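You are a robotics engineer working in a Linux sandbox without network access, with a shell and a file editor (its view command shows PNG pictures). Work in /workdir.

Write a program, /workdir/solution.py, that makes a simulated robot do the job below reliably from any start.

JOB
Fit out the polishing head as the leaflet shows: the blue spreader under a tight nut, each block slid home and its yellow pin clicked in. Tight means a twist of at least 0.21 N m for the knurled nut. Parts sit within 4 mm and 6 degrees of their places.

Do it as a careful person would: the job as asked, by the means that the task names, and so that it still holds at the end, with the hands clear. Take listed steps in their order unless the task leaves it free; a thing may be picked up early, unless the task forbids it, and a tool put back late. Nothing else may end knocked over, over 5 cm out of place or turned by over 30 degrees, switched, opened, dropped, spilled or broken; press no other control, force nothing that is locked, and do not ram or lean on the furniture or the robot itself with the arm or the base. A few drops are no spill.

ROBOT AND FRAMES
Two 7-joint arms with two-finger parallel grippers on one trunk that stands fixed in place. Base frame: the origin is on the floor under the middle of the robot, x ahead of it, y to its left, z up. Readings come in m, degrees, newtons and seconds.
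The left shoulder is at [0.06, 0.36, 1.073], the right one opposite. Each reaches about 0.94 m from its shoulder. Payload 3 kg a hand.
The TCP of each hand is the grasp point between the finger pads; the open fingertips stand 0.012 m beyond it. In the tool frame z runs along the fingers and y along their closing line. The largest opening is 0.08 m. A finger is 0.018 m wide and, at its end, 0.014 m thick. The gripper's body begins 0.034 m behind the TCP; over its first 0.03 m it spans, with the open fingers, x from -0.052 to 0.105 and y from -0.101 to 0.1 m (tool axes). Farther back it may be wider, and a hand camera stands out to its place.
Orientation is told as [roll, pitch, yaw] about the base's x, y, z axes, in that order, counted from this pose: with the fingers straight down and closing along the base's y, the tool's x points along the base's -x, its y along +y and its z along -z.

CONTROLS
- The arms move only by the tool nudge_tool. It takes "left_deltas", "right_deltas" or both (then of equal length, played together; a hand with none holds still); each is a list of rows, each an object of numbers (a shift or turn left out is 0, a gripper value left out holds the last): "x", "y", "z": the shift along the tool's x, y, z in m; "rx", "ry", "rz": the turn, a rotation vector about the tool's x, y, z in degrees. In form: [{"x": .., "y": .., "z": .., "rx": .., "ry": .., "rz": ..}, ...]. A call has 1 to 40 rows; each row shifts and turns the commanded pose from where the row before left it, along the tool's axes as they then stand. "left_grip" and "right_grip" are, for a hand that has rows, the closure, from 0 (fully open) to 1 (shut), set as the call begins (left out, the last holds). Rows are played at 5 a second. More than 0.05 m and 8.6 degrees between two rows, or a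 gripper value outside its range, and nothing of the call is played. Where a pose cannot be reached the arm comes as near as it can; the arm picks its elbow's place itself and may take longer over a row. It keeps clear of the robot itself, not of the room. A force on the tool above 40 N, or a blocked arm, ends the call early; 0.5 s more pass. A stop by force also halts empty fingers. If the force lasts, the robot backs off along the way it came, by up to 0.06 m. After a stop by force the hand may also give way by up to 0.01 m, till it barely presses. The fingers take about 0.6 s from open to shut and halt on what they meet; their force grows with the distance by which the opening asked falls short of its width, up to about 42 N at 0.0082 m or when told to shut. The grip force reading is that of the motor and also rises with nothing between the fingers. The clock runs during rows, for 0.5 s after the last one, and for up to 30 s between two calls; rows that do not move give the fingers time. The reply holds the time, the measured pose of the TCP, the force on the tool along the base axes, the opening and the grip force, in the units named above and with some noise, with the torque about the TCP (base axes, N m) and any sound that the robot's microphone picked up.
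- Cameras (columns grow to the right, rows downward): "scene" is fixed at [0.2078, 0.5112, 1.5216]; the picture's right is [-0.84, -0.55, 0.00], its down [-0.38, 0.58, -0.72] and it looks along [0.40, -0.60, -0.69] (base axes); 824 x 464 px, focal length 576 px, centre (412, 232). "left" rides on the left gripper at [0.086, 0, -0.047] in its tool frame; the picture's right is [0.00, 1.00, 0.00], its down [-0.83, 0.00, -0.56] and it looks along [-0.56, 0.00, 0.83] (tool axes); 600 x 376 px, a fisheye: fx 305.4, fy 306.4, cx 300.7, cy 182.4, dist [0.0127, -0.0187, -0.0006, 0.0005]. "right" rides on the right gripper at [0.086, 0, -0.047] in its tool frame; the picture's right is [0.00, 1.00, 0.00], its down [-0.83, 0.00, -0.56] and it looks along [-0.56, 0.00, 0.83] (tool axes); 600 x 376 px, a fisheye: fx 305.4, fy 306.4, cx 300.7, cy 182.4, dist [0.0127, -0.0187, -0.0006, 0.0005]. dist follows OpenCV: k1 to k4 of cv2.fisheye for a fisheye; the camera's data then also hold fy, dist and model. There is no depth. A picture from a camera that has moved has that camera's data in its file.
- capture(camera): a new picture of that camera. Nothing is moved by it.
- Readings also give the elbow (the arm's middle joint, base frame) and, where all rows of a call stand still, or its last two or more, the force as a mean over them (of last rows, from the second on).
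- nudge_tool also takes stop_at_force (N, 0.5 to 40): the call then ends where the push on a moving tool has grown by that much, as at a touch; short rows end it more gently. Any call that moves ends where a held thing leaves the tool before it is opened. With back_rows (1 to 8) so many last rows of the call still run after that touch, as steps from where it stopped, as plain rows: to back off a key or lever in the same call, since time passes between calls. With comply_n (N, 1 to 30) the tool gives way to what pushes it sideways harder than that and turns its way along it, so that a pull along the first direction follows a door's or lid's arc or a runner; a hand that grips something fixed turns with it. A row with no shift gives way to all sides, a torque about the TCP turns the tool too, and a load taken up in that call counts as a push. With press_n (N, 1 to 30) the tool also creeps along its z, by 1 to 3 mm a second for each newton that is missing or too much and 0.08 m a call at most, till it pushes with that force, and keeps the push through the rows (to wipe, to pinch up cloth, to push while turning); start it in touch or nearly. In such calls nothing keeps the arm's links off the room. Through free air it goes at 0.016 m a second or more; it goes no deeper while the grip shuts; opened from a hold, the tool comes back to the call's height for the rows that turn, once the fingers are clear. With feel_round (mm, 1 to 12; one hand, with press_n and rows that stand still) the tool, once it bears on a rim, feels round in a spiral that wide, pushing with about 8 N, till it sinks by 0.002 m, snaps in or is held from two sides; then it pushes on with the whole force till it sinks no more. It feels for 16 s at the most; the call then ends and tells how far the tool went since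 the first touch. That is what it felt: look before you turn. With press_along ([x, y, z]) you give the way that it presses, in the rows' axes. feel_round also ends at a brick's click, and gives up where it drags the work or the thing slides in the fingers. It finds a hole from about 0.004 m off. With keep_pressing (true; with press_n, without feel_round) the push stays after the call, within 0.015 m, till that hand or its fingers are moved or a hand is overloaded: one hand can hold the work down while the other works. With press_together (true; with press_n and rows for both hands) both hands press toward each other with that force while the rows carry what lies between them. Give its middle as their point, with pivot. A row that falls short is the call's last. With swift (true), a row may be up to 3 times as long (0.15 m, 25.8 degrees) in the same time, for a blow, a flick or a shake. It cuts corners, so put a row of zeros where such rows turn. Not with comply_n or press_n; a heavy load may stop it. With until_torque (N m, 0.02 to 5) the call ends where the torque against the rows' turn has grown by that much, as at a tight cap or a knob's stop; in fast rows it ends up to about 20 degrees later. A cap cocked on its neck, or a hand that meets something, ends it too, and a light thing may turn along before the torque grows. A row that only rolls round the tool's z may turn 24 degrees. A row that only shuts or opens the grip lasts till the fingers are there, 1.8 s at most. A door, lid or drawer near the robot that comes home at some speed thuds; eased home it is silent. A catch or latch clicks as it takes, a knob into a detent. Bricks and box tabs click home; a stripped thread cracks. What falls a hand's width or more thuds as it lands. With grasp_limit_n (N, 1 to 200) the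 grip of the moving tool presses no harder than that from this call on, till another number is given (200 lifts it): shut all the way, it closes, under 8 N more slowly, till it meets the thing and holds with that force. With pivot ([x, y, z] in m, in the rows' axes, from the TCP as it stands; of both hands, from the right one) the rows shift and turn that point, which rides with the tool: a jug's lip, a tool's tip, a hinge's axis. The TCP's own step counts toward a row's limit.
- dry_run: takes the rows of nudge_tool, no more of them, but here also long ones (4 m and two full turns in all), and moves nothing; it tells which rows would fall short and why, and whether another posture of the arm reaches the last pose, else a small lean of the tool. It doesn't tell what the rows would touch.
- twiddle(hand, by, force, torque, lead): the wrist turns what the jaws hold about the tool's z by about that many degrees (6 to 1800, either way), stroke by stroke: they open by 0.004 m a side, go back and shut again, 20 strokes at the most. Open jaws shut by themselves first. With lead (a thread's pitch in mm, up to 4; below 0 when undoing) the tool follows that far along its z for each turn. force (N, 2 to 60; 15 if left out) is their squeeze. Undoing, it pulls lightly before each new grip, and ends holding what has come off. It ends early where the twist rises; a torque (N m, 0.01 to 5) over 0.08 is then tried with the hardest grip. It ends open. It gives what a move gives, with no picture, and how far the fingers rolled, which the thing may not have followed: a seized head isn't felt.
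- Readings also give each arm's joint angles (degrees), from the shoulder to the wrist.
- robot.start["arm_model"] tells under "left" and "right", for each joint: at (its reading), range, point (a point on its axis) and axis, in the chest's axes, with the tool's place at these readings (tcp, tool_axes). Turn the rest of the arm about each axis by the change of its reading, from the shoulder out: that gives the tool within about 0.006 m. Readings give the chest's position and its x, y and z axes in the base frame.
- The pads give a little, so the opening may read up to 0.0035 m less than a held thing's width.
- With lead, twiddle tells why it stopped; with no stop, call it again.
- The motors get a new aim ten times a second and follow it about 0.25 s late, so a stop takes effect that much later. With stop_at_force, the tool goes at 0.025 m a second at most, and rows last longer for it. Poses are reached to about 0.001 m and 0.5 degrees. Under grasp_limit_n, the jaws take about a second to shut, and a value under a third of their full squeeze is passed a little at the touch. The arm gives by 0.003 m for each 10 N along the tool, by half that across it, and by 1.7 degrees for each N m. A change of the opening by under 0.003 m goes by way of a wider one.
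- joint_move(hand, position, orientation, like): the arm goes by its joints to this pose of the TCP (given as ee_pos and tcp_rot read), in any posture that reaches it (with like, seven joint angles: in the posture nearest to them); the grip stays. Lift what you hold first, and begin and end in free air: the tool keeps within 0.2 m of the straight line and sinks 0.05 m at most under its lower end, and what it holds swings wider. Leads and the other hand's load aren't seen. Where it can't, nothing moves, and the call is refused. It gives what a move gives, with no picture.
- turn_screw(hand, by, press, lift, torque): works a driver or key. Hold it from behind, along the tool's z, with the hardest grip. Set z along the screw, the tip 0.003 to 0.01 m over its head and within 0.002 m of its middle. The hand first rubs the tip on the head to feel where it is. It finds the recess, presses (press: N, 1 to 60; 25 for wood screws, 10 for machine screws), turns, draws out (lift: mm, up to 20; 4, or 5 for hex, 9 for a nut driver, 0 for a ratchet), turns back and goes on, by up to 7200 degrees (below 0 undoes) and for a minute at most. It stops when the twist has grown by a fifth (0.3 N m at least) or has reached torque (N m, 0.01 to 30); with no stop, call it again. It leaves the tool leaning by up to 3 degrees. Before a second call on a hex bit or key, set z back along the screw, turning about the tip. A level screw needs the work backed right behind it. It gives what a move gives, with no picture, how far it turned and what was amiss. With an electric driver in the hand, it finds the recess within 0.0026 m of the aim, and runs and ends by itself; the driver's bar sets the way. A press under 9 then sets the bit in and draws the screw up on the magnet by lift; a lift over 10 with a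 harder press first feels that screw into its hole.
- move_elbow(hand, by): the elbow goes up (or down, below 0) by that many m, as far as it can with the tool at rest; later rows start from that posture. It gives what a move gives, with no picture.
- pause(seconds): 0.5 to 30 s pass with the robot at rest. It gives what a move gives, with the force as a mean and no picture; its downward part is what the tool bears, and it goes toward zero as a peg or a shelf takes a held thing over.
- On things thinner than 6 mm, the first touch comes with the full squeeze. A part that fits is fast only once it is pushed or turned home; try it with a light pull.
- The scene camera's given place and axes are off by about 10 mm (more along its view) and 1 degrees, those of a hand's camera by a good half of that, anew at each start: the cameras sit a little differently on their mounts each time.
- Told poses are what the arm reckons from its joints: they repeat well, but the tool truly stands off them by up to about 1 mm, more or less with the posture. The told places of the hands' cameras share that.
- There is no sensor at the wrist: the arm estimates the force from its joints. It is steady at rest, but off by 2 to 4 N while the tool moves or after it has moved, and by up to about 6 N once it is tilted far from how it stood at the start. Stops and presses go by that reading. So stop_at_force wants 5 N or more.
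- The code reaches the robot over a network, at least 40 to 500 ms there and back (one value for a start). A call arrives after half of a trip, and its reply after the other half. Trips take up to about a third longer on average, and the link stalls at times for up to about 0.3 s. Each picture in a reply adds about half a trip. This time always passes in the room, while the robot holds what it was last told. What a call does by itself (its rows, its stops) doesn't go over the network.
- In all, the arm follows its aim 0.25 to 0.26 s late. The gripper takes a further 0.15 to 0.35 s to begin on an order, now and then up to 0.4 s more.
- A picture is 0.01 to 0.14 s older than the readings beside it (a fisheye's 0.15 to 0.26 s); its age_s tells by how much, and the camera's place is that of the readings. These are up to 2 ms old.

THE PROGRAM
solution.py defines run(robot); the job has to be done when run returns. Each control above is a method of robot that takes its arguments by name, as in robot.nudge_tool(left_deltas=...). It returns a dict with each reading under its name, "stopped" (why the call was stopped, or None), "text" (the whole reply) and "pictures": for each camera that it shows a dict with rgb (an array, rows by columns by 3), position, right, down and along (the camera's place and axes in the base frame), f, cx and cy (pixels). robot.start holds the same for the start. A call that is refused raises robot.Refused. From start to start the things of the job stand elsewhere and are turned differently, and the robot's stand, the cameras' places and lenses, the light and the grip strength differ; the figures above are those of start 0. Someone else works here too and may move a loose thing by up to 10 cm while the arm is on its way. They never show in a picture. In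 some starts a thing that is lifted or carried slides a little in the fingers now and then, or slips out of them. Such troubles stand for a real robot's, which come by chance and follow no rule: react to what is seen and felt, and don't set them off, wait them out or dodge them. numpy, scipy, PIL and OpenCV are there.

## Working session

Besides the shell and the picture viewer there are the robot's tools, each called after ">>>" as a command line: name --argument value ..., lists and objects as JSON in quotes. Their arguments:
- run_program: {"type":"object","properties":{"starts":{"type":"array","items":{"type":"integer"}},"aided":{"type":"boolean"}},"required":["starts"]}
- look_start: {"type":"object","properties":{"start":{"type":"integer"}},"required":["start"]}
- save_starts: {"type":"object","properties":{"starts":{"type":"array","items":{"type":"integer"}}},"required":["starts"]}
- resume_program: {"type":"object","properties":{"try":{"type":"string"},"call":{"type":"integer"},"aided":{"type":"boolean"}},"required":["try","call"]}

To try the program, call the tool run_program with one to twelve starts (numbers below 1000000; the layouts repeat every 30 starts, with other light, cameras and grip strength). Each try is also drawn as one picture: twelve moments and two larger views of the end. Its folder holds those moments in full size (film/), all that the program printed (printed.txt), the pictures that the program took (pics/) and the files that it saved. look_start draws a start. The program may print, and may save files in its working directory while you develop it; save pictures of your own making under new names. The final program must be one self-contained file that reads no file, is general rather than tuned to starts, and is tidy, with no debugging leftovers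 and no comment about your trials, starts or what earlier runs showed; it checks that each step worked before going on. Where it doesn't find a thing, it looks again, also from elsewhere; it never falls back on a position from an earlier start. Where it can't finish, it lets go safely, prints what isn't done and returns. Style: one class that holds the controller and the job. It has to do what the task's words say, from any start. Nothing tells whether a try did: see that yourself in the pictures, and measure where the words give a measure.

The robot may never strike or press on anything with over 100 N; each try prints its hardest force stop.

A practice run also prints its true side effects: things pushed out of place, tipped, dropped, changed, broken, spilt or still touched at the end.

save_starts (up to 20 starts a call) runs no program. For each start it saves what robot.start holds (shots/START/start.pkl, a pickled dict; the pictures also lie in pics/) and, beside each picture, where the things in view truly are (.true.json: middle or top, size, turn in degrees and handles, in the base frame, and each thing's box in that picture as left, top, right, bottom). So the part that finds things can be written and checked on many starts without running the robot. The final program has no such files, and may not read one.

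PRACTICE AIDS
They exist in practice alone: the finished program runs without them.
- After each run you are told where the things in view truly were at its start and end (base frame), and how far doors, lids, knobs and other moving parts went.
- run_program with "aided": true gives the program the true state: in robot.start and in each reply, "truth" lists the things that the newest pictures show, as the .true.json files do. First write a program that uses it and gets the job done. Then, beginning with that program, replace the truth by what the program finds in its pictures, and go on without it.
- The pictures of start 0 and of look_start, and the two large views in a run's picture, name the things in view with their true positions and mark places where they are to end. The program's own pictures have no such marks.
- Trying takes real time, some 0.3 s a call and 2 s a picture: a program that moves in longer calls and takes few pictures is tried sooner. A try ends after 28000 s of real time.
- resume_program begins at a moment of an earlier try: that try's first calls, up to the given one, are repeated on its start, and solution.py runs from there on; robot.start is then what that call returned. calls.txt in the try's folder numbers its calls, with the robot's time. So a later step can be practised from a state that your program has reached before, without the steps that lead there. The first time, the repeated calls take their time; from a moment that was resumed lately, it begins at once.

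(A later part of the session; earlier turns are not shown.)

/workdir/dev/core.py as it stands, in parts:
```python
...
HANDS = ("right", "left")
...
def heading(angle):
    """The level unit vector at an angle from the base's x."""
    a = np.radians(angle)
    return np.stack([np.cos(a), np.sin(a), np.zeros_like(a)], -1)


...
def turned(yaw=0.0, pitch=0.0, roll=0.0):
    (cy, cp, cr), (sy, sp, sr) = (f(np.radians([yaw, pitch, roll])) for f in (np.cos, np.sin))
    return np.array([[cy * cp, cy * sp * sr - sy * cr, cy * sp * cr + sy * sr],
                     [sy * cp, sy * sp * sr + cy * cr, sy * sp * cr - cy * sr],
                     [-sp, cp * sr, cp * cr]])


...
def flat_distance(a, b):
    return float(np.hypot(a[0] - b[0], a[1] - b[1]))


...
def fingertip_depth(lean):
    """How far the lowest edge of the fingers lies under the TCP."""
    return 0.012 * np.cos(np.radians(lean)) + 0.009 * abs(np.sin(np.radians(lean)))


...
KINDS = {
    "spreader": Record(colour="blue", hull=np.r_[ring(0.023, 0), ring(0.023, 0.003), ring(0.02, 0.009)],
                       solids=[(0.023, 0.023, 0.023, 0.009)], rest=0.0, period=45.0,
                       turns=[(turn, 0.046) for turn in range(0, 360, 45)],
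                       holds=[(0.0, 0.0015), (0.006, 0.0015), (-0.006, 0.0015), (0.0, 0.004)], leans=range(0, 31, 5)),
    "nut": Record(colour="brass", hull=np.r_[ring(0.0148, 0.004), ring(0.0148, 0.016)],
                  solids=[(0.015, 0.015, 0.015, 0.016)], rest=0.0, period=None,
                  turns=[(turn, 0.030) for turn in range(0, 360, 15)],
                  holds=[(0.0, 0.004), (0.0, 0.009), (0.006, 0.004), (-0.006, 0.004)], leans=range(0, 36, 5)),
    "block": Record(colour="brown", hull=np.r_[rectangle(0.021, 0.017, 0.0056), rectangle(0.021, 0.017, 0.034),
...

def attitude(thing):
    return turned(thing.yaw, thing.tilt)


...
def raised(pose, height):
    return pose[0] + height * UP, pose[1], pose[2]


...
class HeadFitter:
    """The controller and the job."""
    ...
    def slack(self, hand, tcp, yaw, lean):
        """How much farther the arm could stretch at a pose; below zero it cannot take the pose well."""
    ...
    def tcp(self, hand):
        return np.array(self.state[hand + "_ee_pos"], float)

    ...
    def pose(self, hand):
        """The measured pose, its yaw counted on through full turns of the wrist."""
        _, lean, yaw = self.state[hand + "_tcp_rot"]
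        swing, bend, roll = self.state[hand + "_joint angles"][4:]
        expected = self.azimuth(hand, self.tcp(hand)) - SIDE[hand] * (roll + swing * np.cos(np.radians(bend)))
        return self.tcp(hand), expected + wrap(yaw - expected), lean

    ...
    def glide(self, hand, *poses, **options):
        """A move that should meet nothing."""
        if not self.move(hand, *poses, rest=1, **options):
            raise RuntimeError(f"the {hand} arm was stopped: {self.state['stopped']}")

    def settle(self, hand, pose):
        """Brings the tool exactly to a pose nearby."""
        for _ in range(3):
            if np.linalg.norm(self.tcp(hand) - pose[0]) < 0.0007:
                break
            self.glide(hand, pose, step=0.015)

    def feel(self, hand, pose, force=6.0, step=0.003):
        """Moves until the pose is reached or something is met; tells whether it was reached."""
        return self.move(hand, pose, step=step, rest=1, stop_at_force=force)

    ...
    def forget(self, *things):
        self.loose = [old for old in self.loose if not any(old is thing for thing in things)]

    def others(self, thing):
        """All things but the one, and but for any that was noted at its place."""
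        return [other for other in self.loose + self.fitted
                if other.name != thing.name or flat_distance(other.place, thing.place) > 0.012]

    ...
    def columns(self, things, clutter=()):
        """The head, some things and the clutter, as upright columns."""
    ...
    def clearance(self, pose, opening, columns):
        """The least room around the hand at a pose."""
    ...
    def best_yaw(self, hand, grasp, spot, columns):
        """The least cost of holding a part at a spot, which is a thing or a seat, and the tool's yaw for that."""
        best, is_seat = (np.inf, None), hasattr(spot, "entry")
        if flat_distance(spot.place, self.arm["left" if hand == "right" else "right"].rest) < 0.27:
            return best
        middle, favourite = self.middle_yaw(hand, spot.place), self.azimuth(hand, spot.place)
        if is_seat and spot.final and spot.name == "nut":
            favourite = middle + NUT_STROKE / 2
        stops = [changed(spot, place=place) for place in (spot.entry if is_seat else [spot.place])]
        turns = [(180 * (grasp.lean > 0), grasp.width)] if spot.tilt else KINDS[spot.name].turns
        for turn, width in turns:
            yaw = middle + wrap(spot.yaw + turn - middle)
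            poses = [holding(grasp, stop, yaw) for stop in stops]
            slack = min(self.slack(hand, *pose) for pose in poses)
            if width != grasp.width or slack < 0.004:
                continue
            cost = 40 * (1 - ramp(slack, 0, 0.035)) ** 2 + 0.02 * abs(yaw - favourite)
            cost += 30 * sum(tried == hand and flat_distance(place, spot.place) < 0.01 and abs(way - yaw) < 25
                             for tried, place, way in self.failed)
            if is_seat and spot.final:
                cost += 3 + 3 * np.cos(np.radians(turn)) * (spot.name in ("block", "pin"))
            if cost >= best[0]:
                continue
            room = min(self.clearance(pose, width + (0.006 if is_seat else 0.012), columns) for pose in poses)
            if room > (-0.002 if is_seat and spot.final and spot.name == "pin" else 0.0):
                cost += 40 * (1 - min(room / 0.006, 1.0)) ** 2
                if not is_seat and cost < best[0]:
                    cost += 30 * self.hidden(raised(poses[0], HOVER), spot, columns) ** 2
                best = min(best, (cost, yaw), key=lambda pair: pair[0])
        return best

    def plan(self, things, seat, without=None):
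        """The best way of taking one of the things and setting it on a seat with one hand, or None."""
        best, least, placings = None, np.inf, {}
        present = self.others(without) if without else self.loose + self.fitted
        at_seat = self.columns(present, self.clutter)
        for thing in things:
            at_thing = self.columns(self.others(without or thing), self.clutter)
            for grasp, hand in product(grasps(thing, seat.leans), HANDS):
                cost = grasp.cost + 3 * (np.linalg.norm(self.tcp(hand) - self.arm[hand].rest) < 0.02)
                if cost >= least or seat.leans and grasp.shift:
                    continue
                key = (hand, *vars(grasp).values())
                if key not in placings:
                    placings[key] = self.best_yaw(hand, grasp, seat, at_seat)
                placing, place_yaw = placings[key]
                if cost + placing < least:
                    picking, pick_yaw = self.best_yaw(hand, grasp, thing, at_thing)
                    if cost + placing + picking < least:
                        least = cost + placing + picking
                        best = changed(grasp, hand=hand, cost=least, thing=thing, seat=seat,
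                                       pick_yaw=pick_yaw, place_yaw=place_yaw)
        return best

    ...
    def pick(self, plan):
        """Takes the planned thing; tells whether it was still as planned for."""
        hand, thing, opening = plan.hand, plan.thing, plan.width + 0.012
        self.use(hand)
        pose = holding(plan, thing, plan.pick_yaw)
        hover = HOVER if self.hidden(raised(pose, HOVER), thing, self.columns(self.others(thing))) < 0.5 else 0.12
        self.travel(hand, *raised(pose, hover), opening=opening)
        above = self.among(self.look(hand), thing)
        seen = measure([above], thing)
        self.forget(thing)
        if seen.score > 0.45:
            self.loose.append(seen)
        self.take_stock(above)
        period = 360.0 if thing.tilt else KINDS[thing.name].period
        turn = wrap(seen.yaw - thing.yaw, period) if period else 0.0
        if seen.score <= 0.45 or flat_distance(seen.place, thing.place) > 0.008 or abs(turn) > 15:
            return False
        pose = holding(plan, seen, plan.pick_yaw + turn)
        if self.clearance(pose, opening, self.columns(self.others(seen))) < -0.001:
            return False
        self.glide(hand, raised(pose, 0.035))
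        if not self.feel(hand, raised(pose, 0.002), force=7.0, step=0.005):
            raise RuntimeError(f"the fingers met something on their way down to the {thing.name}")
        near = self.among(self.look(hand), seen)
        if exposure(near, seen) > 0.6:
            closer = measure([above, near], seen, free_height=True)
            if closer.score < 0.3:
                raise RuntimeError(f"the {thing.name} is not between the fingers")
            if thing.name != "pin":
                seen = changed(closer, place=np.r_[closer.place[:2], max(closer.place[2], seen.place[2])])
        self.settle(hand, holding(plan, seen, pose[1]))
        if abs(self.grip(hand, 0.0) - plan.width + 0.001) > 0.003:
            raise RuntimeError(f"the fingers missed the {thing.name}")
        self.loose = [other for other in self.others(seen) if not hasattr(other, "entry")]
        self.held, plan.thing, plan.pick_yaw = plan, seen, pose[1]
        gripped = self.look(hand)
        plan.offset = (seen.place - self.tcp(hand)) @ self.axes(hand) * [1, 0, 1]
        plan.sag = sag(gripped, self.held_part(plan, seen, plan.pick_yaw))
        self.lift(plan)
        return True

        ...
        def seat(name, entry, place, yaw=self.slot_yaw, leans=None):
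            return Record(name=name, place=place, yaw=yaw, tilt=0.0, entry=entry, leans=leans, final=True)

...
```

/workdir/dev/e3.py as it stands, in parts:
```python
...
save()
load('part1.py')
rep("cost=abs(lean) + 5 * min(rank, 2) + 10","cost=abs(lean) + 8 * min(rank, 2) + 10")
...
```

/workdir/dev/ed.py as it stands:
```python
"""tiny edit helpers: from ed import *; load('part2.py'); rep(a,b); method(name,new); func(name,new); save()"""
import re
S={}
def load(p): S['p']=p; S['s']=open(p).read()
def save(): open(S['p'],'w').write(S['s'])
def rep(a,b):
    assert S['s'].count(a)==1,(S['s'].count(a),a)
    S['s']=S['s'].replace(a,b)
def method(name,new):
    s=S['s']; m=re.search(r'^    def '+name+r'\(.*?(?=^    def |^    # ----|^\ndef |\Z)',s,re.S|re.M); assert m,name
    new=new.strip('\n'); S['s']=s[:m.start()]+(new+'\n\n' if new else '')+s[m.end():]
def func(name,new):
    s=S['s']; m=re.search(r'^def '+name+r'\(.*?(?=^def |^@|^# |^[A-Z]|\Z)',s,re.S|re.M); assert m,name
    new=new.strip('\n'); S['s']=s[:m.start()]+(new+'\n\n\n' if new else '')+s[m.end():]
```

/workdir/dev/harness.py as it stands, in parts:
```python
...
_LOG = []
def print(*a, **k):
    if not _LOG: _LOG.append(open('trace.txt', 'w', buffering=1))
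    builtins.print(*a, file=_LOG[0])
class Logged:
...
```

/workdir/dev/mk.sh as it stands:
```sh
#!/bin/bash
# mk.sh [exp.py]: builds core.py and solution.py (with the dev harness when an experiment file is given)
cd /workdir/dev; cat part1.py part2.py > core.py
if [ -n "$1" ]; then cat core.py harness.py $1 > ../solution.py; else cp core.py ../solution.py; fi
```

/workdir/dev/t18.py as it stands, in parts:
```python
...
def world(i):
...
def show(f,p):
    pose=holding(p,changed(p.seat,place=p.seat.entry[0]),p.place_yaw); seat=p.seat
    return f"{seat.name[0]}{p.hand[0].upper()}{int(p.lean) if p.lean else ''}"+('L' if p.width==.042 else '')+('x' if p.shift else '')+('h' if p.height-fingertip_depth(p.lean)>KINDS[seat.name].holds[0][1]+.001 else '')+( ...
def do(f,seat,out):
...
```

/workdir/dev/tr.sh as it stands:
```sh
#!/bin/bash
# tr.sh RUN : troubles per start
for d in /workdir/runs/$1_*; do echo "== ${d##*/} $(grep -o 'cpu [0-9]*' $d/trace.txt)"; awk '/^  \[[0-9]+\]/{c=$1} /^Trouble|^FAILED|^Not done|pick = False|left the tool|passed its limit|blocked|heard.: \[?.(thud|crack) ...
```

View /workdir/v/a.png

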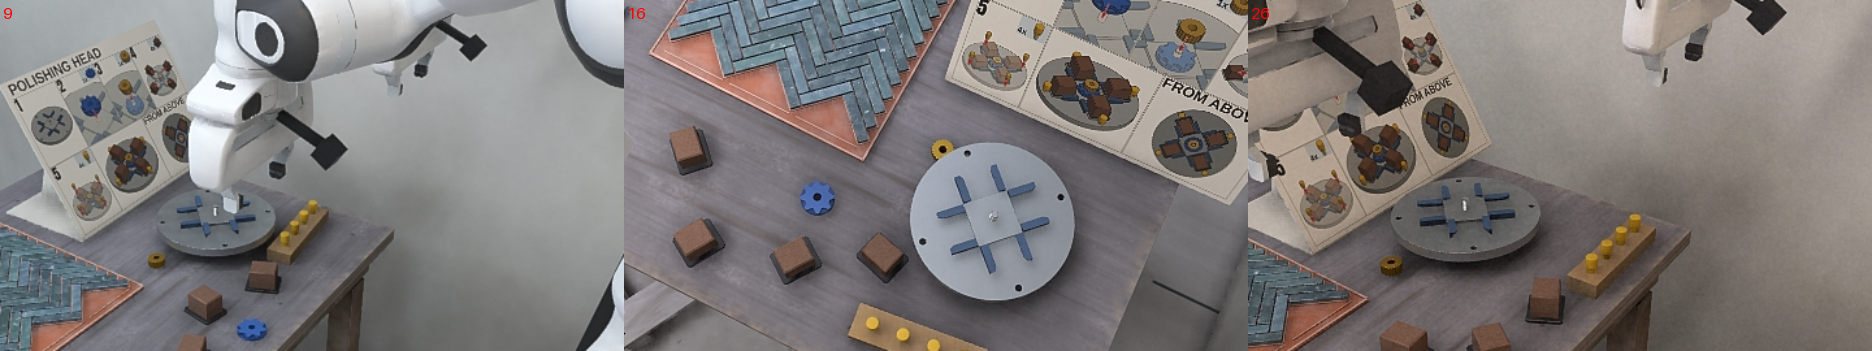

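```bash
cd /workdir/dev; cat > e4.py <<'E'
from ed import *
load('part1.py')
func('grasps','''
def grasps(thing, seat):
    """The ways of holding a thing: the tool's lean and the TCP's place against the thing when it is upright.

    With a sweep, the fingers come down wide open beside the thing and draw it to the TCP as they shut.
    """
    kind = KINDS[thing.name]
    widths = sorted({width for _, width in kind.turns})
    if thing.tilt:
        for lean, way in product(range(-25, 50, 5), (1, -1)):
            yield Record(lean=lean - way * thing.tilt, shift=way * (widths[0] / 2 - fingertip_depth(lean) - 0.0015),
                         height=0.027, width=widths[0], sweep=0.0, cost=40 + abs(lean))
        return
    sweeps = [0] if seat.final or thing.name not in ("spreader", "nut") else [0, 1, -1]
    for lean, (rank, (shift, height)), width, sweep in product(seat.leans or kind.leans, enumerate(kind.holds),
                                                               widths, sweeps):
        if not (seat.leans and shift):
            yield Record(lean=lean, shift=shift, height=height + fingertip_depth(lean), width=width,
                         sweep=sweep * (0.036 - width / 2),
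                         cost=abs(lean) + 8 * min(rank, 2) + 10 * (width != widths[0]) + 25 * abs(sweep))
''')
func('holding','''
def holding(grasp, spot, yaw, sweep=0.0):
    """The pose in which a grasp holds a part that is at a spot."""
    tilt = -np.sign(grasp.lean) * spot.tilt
    return spot.place + turned(yaw, tilt) @ [grasp.shift, sweep, grasp.height], yaw, grasp.lean + tilt
''')
rep("turns=[(turn, 0.030) for turn in range(0, 360, 15)]","turns=[(turn, 0.030) for turn in range(0, 360, 10)]")
save()
load('part2.py')
rep('''            poses = [holding(grasp, stop, yaw) for stop in stops]
''','''            poses = [holding(grasp, stop, yaw, sweep) for stop in stops]
''')
rep('''        turns = [(180 *''','''        sweep = 0.0 if is_seat else grasp.sweep
        plays = [0.006] if is_seat else np.linspace(0.012, 0.08 - grasp.width, 3) if sweep else [0.012]
        turns = [(180 *''')
rep("room = min(self.clearance(pose, width + (0.006 if is_seat else 0.012), columns) for pose in poses)",
    "room = min(self.clearance(pose, width + play, columns) for pose, play in product(poses, plays))")
rep("product(grasps(thing, seat.leans), HANDS)","product(grasps(thing, seat), HANDS)")
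rep("if cost >= least or seat.leans and grasp.shift:","if cost >= least:")
rep("key = (hand, *vars(grasp).values())","key = (hand, grasp.lean, grasp.shift, grasp.height, grasp.width)")
rep("hand, thing, opening = plan.hand, plan.thing, plan.width + 0.012","hand, thing, opening = plan.hand, plan.thing, 0.08 if plan.sweep else plan.width + 0.012")
rep("pose = holding(plan, thing, plan.pick_yaw)\n        hover","pose = holding(plan, thing, plan.pick_yaw, plan.sweep)\n        hover")
rep("pose = holding(plan, seen, plan.pick_yaw + turn)","pose = holding(plan, seen, plan.pick_yaw + turn, plan.sweep)")
rep("self.settle(hand, holding(plan, seen, pose[1]))","self.settle(hand, holding(plan, seen, pose[1], plan.sweep))")
rep('''        self.loose = [other for other in self.others(seen) if not hasattr(other, "entry")]
''','''        self.forget(*[other for other in self.loose if is_same(other, seen)])
        seen.place = seen.place + plan.sweep * heading(pose[1] + 90)
''')
method('others','''
    def others(self, thing):
        return [other for other in self.loose + self.fitted if not is_same(other, thing)]
''')
save()
load('part1.py')
rep('''def attitude(thing):''','''def is_same(thing, other):
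    return thing.name == other.name and flat_distance(thing.place, other.place) < 0.012


def attitude(thing):''')
save()
E
python3 e4.py; cat part1.py part2.py > core.py; sed -i "s/+('x' if p.shift else '')/+('x' if p.shift else '')+('S' if p.sweep else '')/" t18.py
(python3 t18.py "range(0,30,2)" > a.txt 2>&1 & python3 t18.py "range(1,30,2)" > b.txt 2>&1; wait); cat a.txt b.txt | sort -n
```

```text
0 sR nR bR10 bR bR bL30L(63,s22) pR5 pR pR pR 0s
1 sL> sR nL> nR bR30 bR25 bR15 bL> bR pR25 pR20 pR pR 1s
2 sL nL bL bR bL bL pL pR pR pR 0s
3 sR nR bR15 bR15 bR bR20 pR20 pR15 pR pR 0s
4 sR5 nL> nR bR35(65,s8) bR20L bR bL25L pR35h(77,s12) pR15d20(108,s9) pRxd10 pRxd-10 3s
5 sR15 nR bR35(64,s8) bR20L bL10 bL25L pR35h(76,s12) pR25(61,s7) pR pR 1s
6 sR nR bR bR bR bR pR pR pR pR 0s
7 sR nR bR5 bR bR bR5 pR pR pR pR 0s
8 sR nR bR bR bR bR pR pR pR pR 0s
9 sR nL35x(98,s84)> nR bR30 bR20 bR bL> bR pR25 pR20 pR pR 2s
10 sL nL5> nL bL bR bR bL pL pR pR pR 0s
11 sL> sR nR bR25 bR20 bR bR15L pR20 pR15 pR pR 1s
12 sR nL bL15L bR20 bL bL pR25 pR10 pR pR 1s
13 sL20 nL> nR3(58,s6) bL35L(69,s21) bR30L(60,s28) bL bL15L pL40hd-20(136,s9) pR35hd10(89,s12) pL pR 1s
14 sR nR bR bR bL bR15 pR pR pR5 pR5 0s
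15 sR5x nR bR bR bR5 bR10Lh pL pR10 pR25 pR30h 1s
16 sR **nut** bR15 bR15 bRL bR25 pR20 pR15 pR pR 10s
17 sR5x nR bR bR bR bL pL pR5 pR5 pR5 0s
18 sL nL bR5 bR bL bL pR5 pR pR pR 0s
19 sR30x(60,s67) nR bR30 bR25 bR bL> bR pR25 pR20 pR pR 1s
20 sR10 nL> nR3 bL35L(69,s21) bR30L(60,s28) bL bL15L pL40hd-20(136,s9) pR35hd10(88,s12) pL pR 1s
21 sR5 nL> nR bR30 bR25 bR5 bR20(62,s53) pR25 pR20 pR pR 1s
22 sR nL bL bRh bL bLL pR5 pR5 pR5 pR5 1s
23 sL> sR5 nL> nR bR35(66,s8) bR20L bL10 bL20L pR35h(76,s12) pR25(61,s7) pR pR 1s
24 sR nR bR bR bR bR pR pR pR pRxd-10 1s
25 sR15 nR bR25 bR20 bL15 bL> bR pR25 pR20 pR pR 1s
26 sL> sR nL25xS(104,s86)> nR bR30 bR25 bR10 bR10 pR25 pR20 pR pR 2s
27 sR nL> nR bR30 bR25 bL15 bR25L(56,s66) pR25 pR20 pR pR 1s
28 sR10x nR bR bR bR bR5 pR pR pR pR5 0s
29 sL15x nL> nR3 bL35L(70,s21) bR20L(71,s10) bL bL15L pL40hd-20(136,s9) pR35hd10(88,s12) pL pR 8s
```

```bash
cd /workdir/dev; cat > t28.py <<'E'
from t18 import *
for i in eval(sys.argv[1]):
    f=world(i); t=[t for t in f.loose if t.name=='nut'][0]
    print(i,'nut rel head',np.round(t.place-f.head,3),'r',flat_distance(t.place,f.head))
    cols=f.columns(f.others(t),f.clutter); res=[]
    for hand,lean,h,sh,sw,yaw in product(['right'],range(-10,31,5),(0.004,0.009),(-.006,-0.003,0,0.003,.006),(-.021,0,.021),list(range(-130,-80,5))+list(range(30,100,5))+list(range(200,240,5))):
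        g=Record(lean=lean,shift=sh,height=h+fingertip_depth(lean))
        P=holding(g,t,yaw,sw); sl=f.slack(hand,*P)
        if sl>-0.005: res.append((float(round(1000*min(f.clearance(P,o,cols) for o in ((.036,.06,.08) if sw else (.038,))),1)),round(1000*sl),hand[0],lean,sh,h,sw,round(yaw)))
    res.sort(key=lambda r:-min(r[0],r[1]-4)); print(*res[:12],sep='\n')
E
python3 t28.py "[16]"
```

```text
16 nut rel head [ 0.067  0.1   -0.044] r 0.1203702621082134
(-1.2, 5, 'r', 15, -0.006, 0.009, -0.021, 225)
(-1.2, 7, 'r', 15, -0.003, 0.009, -0.021, 225)
(-1.9, 10, 'r', 15, 0, 0.009, -0.021, 225)
(-2.7, 2, 'r', 15, -0.003, 0.009, -0.021, -110)
(-2.8, 5, 'r', 15, -0.006, 0.009, -0.021, 220)
(-3.0, 8, 'r', 15, -0.003, 0.009, -0.021, 220)
(-3.2, 1, 'r', 10, 0.003, 0.009, -0.021, 225)
(-3.8, 0, 'r', 10, 0.003, 0.009, -0.021, 230)
(-2.2, 0, 'r', 15, -0.006, 0.009, -0.021, -110)
(-4.1, 4, 'r', 15, 0, 0.009, -0.021, -110)
(-4.3, 10, 'r', 15, 0, 0.009, -0.021, 220)
(-4.3, 2, 'r', 15, 0, 0.009, 0, 220)
```

```bash
cd /workdir/dev; cat > e5.py <<'E'
from ed import *
load('part1.py')
rep("turns=[(turn, 0.030) for turn in range(0, 360, 10)]","turns=[(turn, 0.030) for turn in range(0, 360, 5)]")
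rep("holds=[(0.0, 0.004), (0.0, 0.009), (0.006, 0.004), (-0.006, 0.004)]","holds=[(0.0, 0.004), (0.0, 0.009), (0.006, 0.004), (-0.004, 0.009)]")
save()
load('part2.py')
rep('''if room > (-0.002 if is_seat and spot.final and spot.name == "pin" else 0.0):''','''if room > (0.0 if is_seat and spot.name != "pin" else -0.004):''')
rep('''        if self.clearance(pose, opening, self.columns(self.others(seen))) < -0.001:
            return False
        self.glide(hand, raised(pose, 0.035))
        if not self.feel(hand, raised(pose, 0.002), force=7.0, step=0.005):
''','''        if self.clearance(pose, opening, self.columns(self.others(seen))) < min(plan.room - 0.002, 0.0):
            return False
        self.glide(hand, raised(pose, 0.035))
        self.feel(hand, raised(pose, 0.002), force=7.0, step=0.005)
        if self.tcp(hand)[2] - pose[0][2] > 0.005:
''')
rep('''        pose = holding(plan, thing, plan.pick_yaw, plan.sweep)
''','''        pose = holding(plan, thing, plan.pick_yaw, plan.sweep)
        room = self.clearance(pose, opening, self.columns(self.others(thing)))
''')
rep("min(plan.room - 0.002, 0.0)","min(room - 0.002, 0.0)")
save()
E
python3 e5.py; cat part1.py part2.py > core.py; python3 t18.py "[16,9,26,4,13]"
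cat > exp2.py <<'E'

def _show(x):
    if isinstance(x, Record):
        if hasattr(x, 'thing'): return f"<{x.thing.name}@{np.round(x.thing.place,4)} y{x.thing.yaw:.0f} t{x.thing.tilt:.0f} {x.hand} lean{x.lean:.0f} hold {x.shift:.3f},{x.height:.3f} sw{x.sweep:.3f} w{x.width} cost{x.cost:.0f} yaws {x.pick_yaw:.0f}>{x.place_yaw:.0f} seat {np.round(x.seat.place,4)} final={x.seat.final}>"
        if hasattr(x, 'rgb'): return 'view'
        if hasattr(x, 'entry'): return f"<seat {x.name} {np.round(x.place,4)}" + (f" s{x.score:.2f}>" if hasattr(x, 'score') else '>')
        if hasattr(x, 'score'): return f"<{x.name}@{np.round(x.place,4)} y{x.yaw:.1f} t{x.tilt:.0f} s{x.score:.2f}>"
        return 'rec'
    if isinstance(x, np.ndarray): return str(np.round(x, 4))
    if isinstance(x, (tuple, list)): return '(' + ', '.join(map(_show, x)) + ')'
    if isinstance(x, float): return f'{x:.4f}'
    return str(x)
def _wrap(name):
    f = getattr(HeadFitter, name)
    def g(self, *a, **k):
        old = self.robot.tag; self.robot.tag = name
        if name in _LOUD: print(f'> {name}', *map(_show, a[:1]))
        try:
            r = f(self, *a, **k)
        except Exception as e:
            print(f'! {name}: {e!r}'); raise
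        finally:
            self.robot.tag = old
        if r is not None: print(f'< {name} =', _show(r))
        return r
    setattr(HeadFitter, name, g)
_LOUD = ['find_head', 'calibrate', 'pick', 'set_down', 'fit_spreader', 'fit_nut', 'fit_block', 'fit_pin', 'recover', 'inspect', 'press_pin']
for _n in _LOUD + ['head_error', 'check', 'bring', 'survey', 'tighten', 'is_seated']:
    if hasattr(HeadFitter, _n): _wrap(_n)
_measure, _sag = measure, sag
def measure(views, guess, *a, **k):
    r = _measure(views, guess, *a, **k)
    import sys
    if sys._getframe(1).f_code.co_name in ('pick', 'is_seated'): print(f'    measure {_show(r)}')
    return r
def sag(view, thing):
    r = _sag(view, thing); print(f'    sag {r:.4f}'); return r

def run(robot):
    import time
    R = Logged(robot); f = HeadFitter(R); t0 = time.process_time()
    try:
        f.run()
    except Exception:
        traceback.print_exc(file=_LOG[0]); builtins.print(traceback.format_exc()[-300:])
    finally:
        print('head', f.head, f.slot_yaw, f.head_for, 'cpu', time.process_time() - t0)
        R.save(head=f.head, slot_yaw=f.slot_yaw, mount=f.mount, neutral=f.neutral, head_for=f.head_for)
E
./mk.sh exp2.py; python3 -m pyflakes core.py 2>/dev/null | head
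```

```text
16 sR nR15Sh(144,s35)> nR bR15 bR15 bRL bR25 pR20 pR15 pR pR 3s
9 sR nL35x(98,s84)> nR bR30 bR20 bR bL> bR pR25 pR20 pR pR 4s
26 sL> sR nL25xS(104,s79)> nR bR30 bR25 bR10 bR10 pR25 pR20 pR pR 3s
4 sR5 nL> nR bR35(65,s8) bR20L bR bL25L pR35h(77,s12) pR15d20(108,s9) pRxd10 pRxd-10 4s
13 sL20 nL> nR-3(57,s6) bL35L(69,s21) bR30L(60,s28) bL bL15L pL40hd-20(136,s9) pR35hd10(89,s12) pL pR 1s
```

>>> run_program --starts '[46,69,56,43,34,45,31,42,47,54]' --aided true

```text
start 46: the program ran to its end; ended at 592 s after 345 calls; force stops 1, the hardest at 40 N; side effects: none; picture: runs/014_start46/film.png
truly, at the start (base frame, m): water spreader middle [0.729, -0.004, 0.724], turned 68.0 degrees; abrasive block middle [0.696, -0.118, 0.738], turned 74.0 degrees; abrasive block middle [0.642, -0.019, 0.738], turned 145.0 degrees; abrasive block middle [0.606, 0.105, 0.738], turned -31.0 degrees; abrasive block middle [0.711, 0.178, 0.738], turned 46.0 degrees; knurled nut middle [0.862, -0.125, 0.728], turned 170.0 degrees; locking pin middle [0.608, -0.149, 0.747], turned -84.0 degrees; locking pin middle [0.612, -0.188, 0.747], turned -84.0 degrees; locking pin middle [0.617, -0.228, 0.747], turned -84.0 degrees; locking pin middle [0.621, -0.268, 0.747], turned -84.0 degrees; pin rack middle [0.615, -0.208, 0.731], turned -84.0 degrees; laid stone strip middle [0.855, 0.107, 0.728], turned 44.0 degrees
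truly, at the end (base frame, m): water spreader middle [0.796, -0.225, 0.773], turned 90.0 degrees; abrasive block middle [0.755, -0.184, 0.782], turned 135.0 degrees; abrasive block middle [0.835, -0.184, 0.782], turned 45.0 degrees; abrasive block middle [0.836, -0.265, 0.782], turned 135.0 degrees; abrasive block middle [0.754, -0.266, 0.782], turned -135.0 degrees; knurled nut middle [0.795, -0.225, 0.786], turned 81.0 degrees; locking pin middle [0.862, -0.158, 0.769], turned 90.0 degrees; locking pin middle [0.861, -0.292, 0.769], turned 1.0 degrees; locking pin middle [0.729, -0.159, 0.769], turned -169.0 degrees; locking pin middle [0.728, -0.291, 0.769], turned -51.0 degrees; pin rack middle [0.615, -0.208, 0.731], turned -84.0 degrees

start 69: the program ran to its end; ended at 224 s after 129 calls; force stops 0; side effects: none; picture: runs/014_start69/film.png
truly, at the start (base frame, m): water spreader middle [0.595, 0.062, 0.724], turned 102.0 degrees; abrasive block middle [0.628, 0.168, 0.738], turned 114.0 degrees; abrasive block middle [0.646, -0.05, 0.738], turned 24.0 degrees; abrasive block middle [0.692, 0.259, 0.738], turned -128.0 degrees; abrasive block middle [0.683, 0.061, 0.738], turned -11.0 degrees; knurled nut middle [0.829, 0.001, 0.728], turned -152.0 degrees; locking pin middle [0.663, -0.143, 0.747], turned -83.0 degrees; locking pin middle [0.667, -0.183, 0.747], turned -83.0 degrees; locking pin middle [0.672, -0.223, 0.747], turned -83.0 degrees; locking pin middle [0.677, -0.262, 0.747], turned -83.0 degrees; pin rack middle [0.67, -0.203, 0.731], turned -83.0 degrees
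truly, at the end (base frame, m): water spreader middle [0.795, -0.124, 0.773], turned 90.0 degrees; abrasive block middle [0.628, 0.168, 0.738], turned 114.0 degrees; abrasive block middle [0.646, -0.05, 0.738], turned 24.0 degrees; abrasive block middle [0.692, 0.259, 0.738], turned -128.0 degrees; abrasive block middle [0.683, 0.061, 0.738], turned -11.0 degrees; knurled nut middle [0.927, -0.088, 0.735], turned 142.0 degrees; locking pin middle [0.663, -0.143, 0.747], turned -83.0 degrees; locking pin middle [0.667, -0.183, 0.747], turned -83.0 degrees; locking pin middle [0.672, -0.223, 0.747], turned -83.0 degrees; locking pin middle [0.677, -0.262, 0.747], turned -83.0 degrees; laid stone strip middle [0.853, 0.102, 0.728], turned 44.0 degrees; laid stone strip middle [0.877, 0.101, 0.728], turned 44.0 degrees; laid stone strip middle [0.866, 0.154, 0.728], turned -46.0 degrees; laid stone strip middle [0.855, 0.207, 0.728], turned 44.0 degrees; laid stone strip middle [0.901, 0.101, 0.728], turned 44.0 degrees; laid stone strip middle [0.89, 0.154, 0.728], turned -46.0 degrees
    ~~~~~^^
  File "solution.py", line 1179, in run
    self.fit(seat)
    ~~~~~~~~^^^^^^
  File "solution.py", line 1150, in fit
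    plan = self.plan_for(seat)
  File "solution.py", line 891, in plan_for
    raise RuntimeError(f"no loose {seat.name} was found")
RuntimeError: no loose nut was found

start 56: the program ran to its end; ended at 733 s after 388 calls; force stops 0; side effects: none; picture: runs/014_start56/film.png
truly, at the start (base frame, m): water spreader middle [0.72, 0.291, 0.724], turned 34.0 degrees; abrasive block middle [0.608, -0.049, 0.738], turned -61.0 degrees; abrasive block middle [0.608, 0.063, 0.738], turned -35.0 degrees; abrasive block middle [0.624, 0.197, 0.738], turned -62.0 degrees; abrasive block middle [0.693, 0.117, 0.738], turned -175.0 degrees; knurled nut middle [0.825, -0.002, 0.728], turned 166.0 degrees; locking pin middle [0.59, -0.128, 0.747], turned -89.0 degrees; locking pin middle [0.591, -0.168, 0.747], turned -89.0 degrees; locking pin middle [0.591, -0.208, 0.747], turned -89.0 degrees; locking pin middle [0.592, -0.248, 0.747], turned -89.0 degrees; pin rack middle [0.591, -0.188, 0.731], turned -89.0 degrees; laid stone strip middle [0.855, 0.207, 0.728], turned 44.0 degrees; leaflet middle [1.04, -0.175, 0.853], turned -89.0 degrees; laid stone strip middle [0.858, 0.312, 0.728], turned 44.0 degrees; laid stone strip middle [0.868, 0.259, 0.728], turned -46.0 degrees; laid stone strip middle [0.866, 0.154, 0.728], turned -46.0 degrees
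truly, at the end (base frame, m): water spreader middle [0.795, -0.126, 0.773], turned -135.0 degrees; abrasive block middle [0.835, -0.166, 0.782], turned -45.0 degrees; abrasive block middle [0.836, -0.085, 0.782], turned -135.0 degrees; abrasive block middle [0.755, -0.166, 0.782], turned 45.0 degrees; abrasive block middle [0.754, -0.084, 0.782], turned -45.0 degrees; knurled nut middle [0.795, -0.125, 0.786], turned -30.0 degrees; locking pin middle [0.861, -0.059, 0.77], turned 89.0 degrees; locking pin middle [0.729, -0.059, 0.769], turned -177.0 degrees; locking pin middle [0.729, -0.191, 0.769], turned -61.0 degrees; pin rack middle [0.591, -0.188, 0.731], turned -89.0 degrees

start 43: the program ran to its end; ended at 731 s after 412 calls; force stops 0; side effects: none; picture: runs/014_start43/film.png
truly, at the start (base frame, m): water spreader middle [0.721, 0.112, 0.724], turned -103.0 degrees; abrasive block middle [0.626, 0.046, 0.738], turned -123.0 degrees; abrasive block middle [0.607, 0.162, 0.738], turned 22.0 degrees; abrasive block middle [0.6, 0.25, 0.738], turned 108.0 degrees; abrasive block middle [0.743, 0.295, 0.738], turned 132.0 degrees; knurled nut middle [0.682, 0.373, 0.728], turned 169.0 degrees; locking pin middle [0.654, -0.053, 0.747], turned -71.0 degrees; locking pin middle [0.667, -0.091, 0.747], turned -71.0 degrees; locking pin middle [0.68, -0.129, 0.747], turned -71.0 degrees; locking pin middle [0.693, -0.167, 0.747], turned -71.0 degrees; pin rack middle [0.674, -0.11, 0.731], turned -71.0 degrees
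truly, at the end (base frame, m): water spreader middle [0.795, -0.024, 0.773], turned -45.0 degrees; abrasive block middle [0.836, -0.066, 0.782], turned 137.0 degrees; abrasive block middle [0.754, -0.065, 0.782], turned 45.0 degrees; abrasive block middle [0.835, 0.016, 0.782], turned -135.0 degrees; abrasive block middle [0.754, 0.015, 0.782], turned 135.0 degrees; knurled nut middle [0.795, -0.025, 0.786], turned 166.0 degrees; locking pin middle [0.862, 0.042, 0.769], turned -107.0 degrees; locking pin middle [0.728, 0.042, 0.769], turned -75.0 degrees; locking pin middle [0.729, -0.091, 0.769], turned -43.0 degrees; locking pin middle [0.861, -0.092, 0.769], turned 9.0 degrees

start 34: the program ran to its end; ended at 779 s after 379 calls; force stops 0; side effects: none; picture: runs/014_start34/film.png
truly, at the start (base frame, m): water spreader middle [0.692, 0.045, 0.724], turned -161.0 degrees; abrasive block middle [0.593, -0.098, 0.738], turned -101.0 degrees; abrasive block middle [0.602, 0.052, 0.738], turned 31.0 degrees; abrasive block middle [0.631, 0.198, 0.738], turned 4.0 degrees; abrasive block middle [0.731, 0.336, 0.738], turned 124.0 degrees; knurled nut middle [0.732, 0.176, 0.728], turned 115.0 degrees; locking pin middle [0.681, -0.08, 0.747], turned -75.0 degrees; locking pin middle [0.692, -0.118, 0.747], turned -75.0 degrees; locking pin middle [0.702, -0.157, 0.747], turned -75.0 degrees; locking pin middle [0.713, -0.195, 0.747], turned -75.0 degrees; pin rack middle [0.697, -0.138, 0.731], turned -75.0 degrees; laid stone strip middle [0.855, 0.257, 0.728], turned 44.0 degrees; laid stone strip middle [0.858, 0.362, 0.728], turned 44.0 degrees; laid stone strip middle [0.868, 0.309, 0.728], turned -46.0 degrees; laid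 stone strip middle [0.879, 0.256, 0.728], turned 44.0 degrees; laid stone strip middle [0.866, 0.204, 0.728], turned -46.0 degrees
truly, at the end (base frame, m): water spreader middle [0.795, -0.075, 0.773], turned 90.0 degrees; abrasive block middle [0.836, -0.116, 0.782], turned 137.0 degrees; abrasive block middle [0.755, -0.034, 0.782], turned 135.0 degrees; abrasive block middle [0.836, -0.035, 0.782], turned 45.0 degrees; abrasive block middle [0.754, -0.116, 0.782], turned -135.0 degrees; knurled nut middle [0.795, -0.075, 0.786], turned -97.0 degrees; locking pin middle [0.728, -0.009, 0.769], turned -110.0 degrees; locking pin middle [0.728, -0.142, 0.769], turned -60.0 degrees; locking pin middle [0.861, -0.142, 0.77], turned -134.0 degrees; locking pin middle [0.862, -0.008, 0.77], turned -175.0 degrees

start 45: the program ran to its end; ended at 646 s after 358 calls; force stops 0; side effects: none; picture: runs/014_start45/film.png
truly, at the start (base frame, m): water spreader middle [0.535, 0.029, 0.724], turned -124.0 degrees; abrasive block middle [0.347, -0.166, 0.738], turned -75.0 degrees; abrasive block middle [0.327, 0.198, 0.738], turned 69.0 degrees; abrasive block middle [0.247, 0.249, 0.738], turned 114.0 degrees; abrasive block middle [0.28, 0.014, 0.738], turned 24.0 degrees; knurled nut middle [0.355, 0.285, 0.728], turned 37.0 degrees; locking pin middle [0.255, -0.075, 0.747], turned -100.0 degrees; locking pin middle [0.249, -0.114, 0.747], turned -100.0 degrees; locking pin middle [0.242, -0.154, 0.747], turned -100.0 degrees; locking pin middle [0.236, -0.193, 0.747], turned -100.0 degrees; leaflet middle [0.734, -0.134, 0.853], turned -93.0 degrees; laid stone strip middle [0.611, 0.202, 0.728], turned -46.0 degrees; laid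 stone strip middle [0.635, 0.202, 0.728], turned -46.0 degrees; laid stone strip middle [0.587, 0.202, 0.728], turned -46.0 degrees; laid stone strip middle [0.659, 0.201, 0.728], turned -46.0 degrees; laid stone strip middle [0.622, 0.149, 0.728], turned 44.0 degrees
truly, at the end (base frame, m): water spreader middle [0.445, -0.076, 0.773], turned -180.0 degrees; abrasive block middle [0.405, -0.116, 0.782], turned -135.0 degrees; abrasive block middle [0.485, -0.034, 0.782], turned -135.0 degrees; abrasive block middle [0.486, -0.115, 0.782], turned 135.0 degrees; abrasive block middle [0.404, -0.035, 0.782], turned -45.0 degrees; knurled nut middle [0.445, -0.075, 0.786], turned -177.0 degrees; locking pin middle [0.511, -0.141, 0.769], turned -28.0 degrees; locking pin middle [0.512, -0.009, 0.769], turned -148.0 degrees; locking pin middle [0.378, -0.008, 0.77], turned -179.0 degrees; locking pin middle [0.378, -0.142, 0.77], turned -91.0 degrees; nail brush middle [0.595, 0.555, 0.737], turned -98.0 degrees; laid stone strip middle [0.521, 0.414, 0.728], turned -46.0 degrees; pin rack middle [0.245, -0.133, 0.731], turned -100.0 degrees; laid stone strip middle [0.545, 0.414, 0.728], turned -46.0 degrees; laid stone strip middle [0.568, 0.413, 0.728], turned -46.0 degrees; laid stone strip middle [0.508, 0.362, 0.728], turned 44.0 degrees

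start 31: the program ran to its end; ended at 744 s after 406 calls; force stops 0; side effects: none; picture: runs/014_start31/film.png
truly, at the start (base frame, m): water spreader middle [0.679, 0.221, 0.724], turned -12.0 degrees; abrasive block middle [0.644, -0.011, 0.738], turned -11.0 degrees; abrasive block middle [0.744, 0.071, 0.738], turned 19.0 degrees; abrasive block middle [0.598, 0.203, 0.738], turned -27.0 degrees; abrasive block middle [0.772, 0.157, 0.741], turned 141.0 degrees; knurled nut middle [0.773, 0.27, 0.728], turned 168.0 degrees; locking pin middle [0.627, -0.144, 0.747], turned -80.0 degrees; locking pin middle [0.634, -0.183, 0.747], turned -80.0 degrees; locking pin middle [0.642, -0.223, 0.747], turned -80.0 degrees; locking pin middle [0.649, -0.262, 0.747], turned -80.0 degrees; pin rack middle [0.638, -0.203, 0.731], turned -80.0 degrees; laid stone strip middle [0.858, 0.312, 0.728], turned 44.0 degrees; laid stone strip middle [0.855, 0.207, 0.728], turned 44.0 degrees; laid stone strip middle [0.868, 0.259, 0.728], turned -46.0 degrees; laid stone strip middle [0.881, 0.312, 0.728], turned 44.0 degrees; laid stone strip middle [0.871, 0.365, 0.728], turned -46.0 degrees
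truly, at the end (base frame, m): water spreader middle [0.796, -0.124, 0.773], turned -45.0 degrees; abrasive block middle [0.836, -0.165, 0.782], turned 135.0 degrees; abrasive block middle [0.755, -0.084, 0.782], turned 135.0 degrees; abrasive block middle [0.836, -0.085, 0.782], turned 45.0 degrees; abrasive block middle [0.755, -0.166, 0.782], turned -135.0 degrees; knurled nut middle [0.795, -0.125, 0.786], turned -60.0 degrees; locking pin middle [0.729, -0.059, 0.769], turned -145.0 degrees; locking pin middle [0.861, -0.192, 0.769], turned 4.0 degrees; locking pin middle [0.729, -0.191, 0.769], turned -39.0 degrees; locking pin middle [0.861, -0.059, 0.77], turned 93.0 degrees; pin rack middle [0.638, -0.203, 0.731], turned -80.0 degrees

start 42: the program ran to its end; ended at 635 s after 334 calls; force stops 0; side effects: none; picture: runs/014_start42/film.png
truly, at the start (base frame, m): water spreader middle [0.578, 0.089, 0.724], turned -19.0 degrees; abrasive block middle [0.701, 0.118, 0.738], turned -65.0 degrees; abrasive block middle [0.59, 0.367, 0.738], turned 66.0 degrees; abrasive block middle [0.615, 0.261, 0.738], turned -9.0 degrees; abrasive block middle [0.673, 0.34, 0.738], turned -60.0 degrees; knurled nut middle [0.697, 0.229, 0.728], turned -47.0 degrees; locking pin middle [0.604, 0.007, 0.747], turned -70.0 degrees; locking pin middle [0.617, -0.031, 0.747], turned -70.0 degrees; locking pin middle [0.631, -0.068, 0.747], turned -70.0 degrees; locking pin middle [0.645, -0.106, 0.747], turned -70.0 degrees; pin rack middle [0.624, -0.049, 0.731], turned -70.0 degrees; laid stone strip middle [0.808, 0.412, 0.728], turned 44.0 degrees; laid stone strip middle [0.805, 0.307, 0.728], turned 44.0 degrees; laid stone strip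 middle [0.818, 0.359, 0.728], turned -46.0 degrees
truly, at the end (base frame, m): water spreader middle [0.746, -0.026, 0.773], turned 45.0 degrees; abrasive block middle [0.785, -0.066, 0.782], turned 135.0 degrees; abrasive block middle [0.785, 0.016, 0.782], turned -135.0 degrees; abrasive block middle [0.704, 0.015, 0.782], turned -45.0 degrees; abrasive block middle [0.705, -0.066, 0.782], turned 45.0 degrees; knurled nut middle [0.745, -0.025, 0.786], turned 21.0 degrees; locking pin middle [0.811, 0.041, 0.77], turned -159.0 degrees; locking pin middle [0.811, -0.092, 0.769], turned 87.0 degrees; locking pin middle [0.679, -0.092, 0.769], turned -59.0 degrees; locking pin middle [0.679, 0.041, 0.769], turned -176.0 degrees

start 47: the program ran to its end; ended at 904 s after 452 calls; force stops 0; side effects: none; picture: runs/014_start47/film.png
truly, at the start (base frame, m): water spreader middle [0.658, 0.093, 0.724], turned 141.0 degrees; abrasive block middle [0.41, 0.302, 0.738], turned -1.0 degrees; abrasive block middle [0.405, 0.171, 0.738], turned -17.0 degrees; abrasive block middle [0.547, 0.273, 0.738], turned -85.0 degrees; abrasive block middle [0.523, 0.18, 0.738], turned 161.0 degrees; knurled nut middle [0.45, 0.071, 0.728], turned -146.0 degrees; locking pin middle [0.411, -0.064, 0.747], turned -85.0 degrees; locking pin middle [0.415, -0.103, 0.747], turned -85.0 degrees; locking pin middle [0.419, -0.143, 0.747], turned -85.0 degrees; locking pin middle [0.422, -0.183, 0.747], turned -85.0 degrees; leaflet middle [0.855, -0.083, 0.853], turned -89.0 degrees; pin rack middle [0.417, -0.123, 0.731], turned -85.0 degrees; laid stone strip middle [0.655, 0.307, 0.728], turned 44.0 degrees; laid stone strip middle [0.666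, 0.254, 0.728], turned -46.0 degrees; laid stone strip middle [0.668, 0.359, 0.728], turned -46.0 degrees; laid stone strip middle [0.679, 0.306, 0.728], turned 44.0 degrees
truly, at the end (base frame, m): water spreader middle [0.596, -0.024, 0.773], turned -135.0 degrees; abrasive block middle [0.555, 0.016, 0.782], turned -45.0 degrees; abrasive block middle [0.554, -0.066, 0.782], turned 45.0 degrees; abrasive block middle [0.636, -0.066, 0.782], turned 135.0 degrees; abrasive block middle [0.636, 0.015, 0.782], turned 45.0 degrees; knurled nut middle [0.595, -0.025, 0.786], turned -54.0 degrees; locking pin middle [0.542, -0.008, 0.791], turned 0.0 degrees; locking pin middle [0.529, 0.041, 0.769], turned 175.0 degrees; locking pin middle [0.662, -0.092, 0.769], turned 9.0 degrees; locking pin middle [0.661, 0.041, 0.769], turned 93.0 degrees; laid stone strip middle [0.701, 0.201, 0.728], turned 44.0 degrees; laid stone strip middle [0.677, 0.201, 0.728], turned 44.0 degrees; laid stone strip middle [0.653, 0.202, 0.728], turned 44.0 degrees; laid stone strip middle [0.725, 0.2, 0.728], turned 44.0 degrees; laid stone strip middle [0.748, 0.2, 0.728], turned 44.0 degrees; laid stone strip middle [0.772, 0.199, 0.728], turned 44.0 degrees
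    ~~~~~^^
  File "solution.py", line 1179, in run
    self.fit(seat)
    ~~~~~~~~^^^^^^
  File "solution.py", line 1150, in fit
    plan = self.plan_for(seat)
  File "solution.py", line 891, in plan_for
    raise RuntimeError(f"no loose {seat.name} was found")
RuntimeError: no loose pin was found

start 54: the program ran to its end; ended at 683 s after 349 calls; force stops 0; side effects: none; picture: runs/014_start54/film.png
truly, at the start (base frame, m): water spreader middle [0.734, 0.004, 0.724], turned -130.0 degrees; abrasive block middle [0.531, -0.014, 0.738], turned 44.0 degrees; abrasive block middle [0.612, 0.092, 0.738], turned -91.0 degrees; abrasive block middle [0.508, 0.204, 0.738], turned 22.0 degrees; abrasive block middle [0.591, 0.201, 0.738], turned -73.0 degrees; knurled nut middle [0.618, 0.021, 0.728], turned -84.0 degrees; locking pin middle [0.575, -0.1, 0.747], turned -80.0 degrees; locking pin middle [0.582, -0.139, 0.747], turned -80.0 degrees; locking pin middle [0.589, -0.179, 0.747], turned -80.0 degrees; locking pin middle [0.596, -0.218, 0.747], turned -80.0 degrees; pin rack middle [0.586, -0.159, 0.731], turned -80.0 degrees; laid stone strip middle [0.755, 0.207, 0.728], turned 44.0 degrees; laid stone strip middle [0.766, 0.154, 0.728], turned -46.0 degrees; laid stone strip middle [0.753, 0.102, 0.728], turned 44.0 degrees; laid stone strip middle [0.779, 0.206, 0.728], turned 44.0 degrees; laid stone strip middle [0.768, 0.259, 0.728], turned -46.0 degrees
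truly, at the end (base frame, m): water spreader middle [0.695, -0.124, 0.773], turned 0.0 degrees; abrasive block middle [0.735, -0.084, 0.782], turned -135.0 degrees; abrasive block middle [0.654, -0.166, 0.782], turned -135.0 degrees; abrasive block middle [0.735, -0.166, 0.782], turned 135.0 degrees; abrasive block middle [0.655, -0.084, 0.782], turned -45.0 degrees; knurled nut middle [0.695, -0.125, 0.786], turned 63.0 degrees; locking pin middle [0.761, -0.192, 0.769], turned 74.0 degrees; locking pin middle [0.629, -0.191, 0.769], turned -51.0 degrees; locking pin middle [0.629, -0.059, 0.769], turned -148.0 degrees; locking pin middle [0.762, -0.058, 0.769], turned 91.0 degrees; pin rack middle [0.586, -0.159, 0.731], turned -80.0 degrees
```

```bash
cd /workdir/dev; ./tr.sh 014; grep -h "^head" /workdir/runs/014_*/trace.txt | cut -c1-60
```

```text
== 014_start31 cpu 13
    [52] STOP:stopped in row 2 (left hand): the held thing left the tool; the commanded pose is now the measured one 
    [52] Trouble: the left arm was stopped: stopped in row 2 (left hand): the held thing left the tool; the commanded pose is now the measu
    [95] STOP:stopped in row 12 (left hand): the held thing left the tool; the commanded pose is now the measured one {'heard': '
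    [95] Trouble: the left arm was stopped: stopped in row 12 (left hand): the held thing left the tool; the commanded pose is now the meas
    [104] < pick = False
== 014_start34 cpu 14
    [215] STOP:stopped in row 7 (right hand): the held thing left the tool; the commanded pose is now the measured one 
    [215] Trouble: the right arm was stopped: stopped in row 7 (right hand): the held thing left the tool; the commanded pose is now the mea
== 014_start42 cpu 12
== 014_start43 cpu 12
== 014_start45 cpu 11
== 014_start46 cpu 13
    [318] STOP:stopped in row 1 (right hand): the force on the tool passed its limit at 40 N (the readings are from after the 
== 014_start47 cpu 15
    [240] STOP:stopped in row 24 (right hand): the held thing left the tool; the commanded pose is now the measured one 
    [240] Trouble: the right arm was stopped: stopped in row 24 (right hand): the held thing left the tool; the commanded pose is now the me
== 014_start54 cpu 12
    [197] STOP:stopped in row 15 (right hand): the held thing left the tool; the commanded pose is now the measured one {'heard': 
    [197] Trouble: the right arm was stopped: stopped in row 15 (right hand): the held thing left the tool; the commanded pose is now the me
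== 014_start56 cpu 15
    [65] < pick = False
== 014_start69 cpu 11
    [74] STOP:stopped in row 16 (left hand): the held thing left the tool; the commanded pose is now the measured one {'heard': '
    [74] Trouble: the left arm was stopped: stopped in row 16 (left hand): the held thing left the tool; the commanded pose is now the meas
    [93] STOP:stopped in row 7 (right hand): the held thing left the tool; the commanded pose is now the measured one 
    [93] Trouble: the right arm was stopped: stopped in row 7 (right hand): the held thing left the tool; the commanded pose is now the mea
head [ 0.79565351 -0.1249893   0.76393076] 44.99293935355499
head [ 0.79566275 -0.07513896  0.76374375] 44.96467023445130
head [ 0.74463569 -0.02554875  0.76395769] 45.15151515677509
head [ 0.79523755 -0.02419041  0.76418036] 44.96038175920284
head [ 0.44507656 -0.07448335  0.7643673 ] 45.16561516229441
head [ 0.79588843 -0.22443335  0.76379519] 45.11867080669051
head [ 0.59514885 -0.02586086  0.76366163] 45.21141671498932
head [ 0.69463001 -0.1254991   0.76337214] 44.79784085274384
head [ 0.79482106 -0.12608334  0.76351089] 44.98277915297278
head [ 0.79445952 -0.12467896  0.76393631] 44.83859035664066
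```

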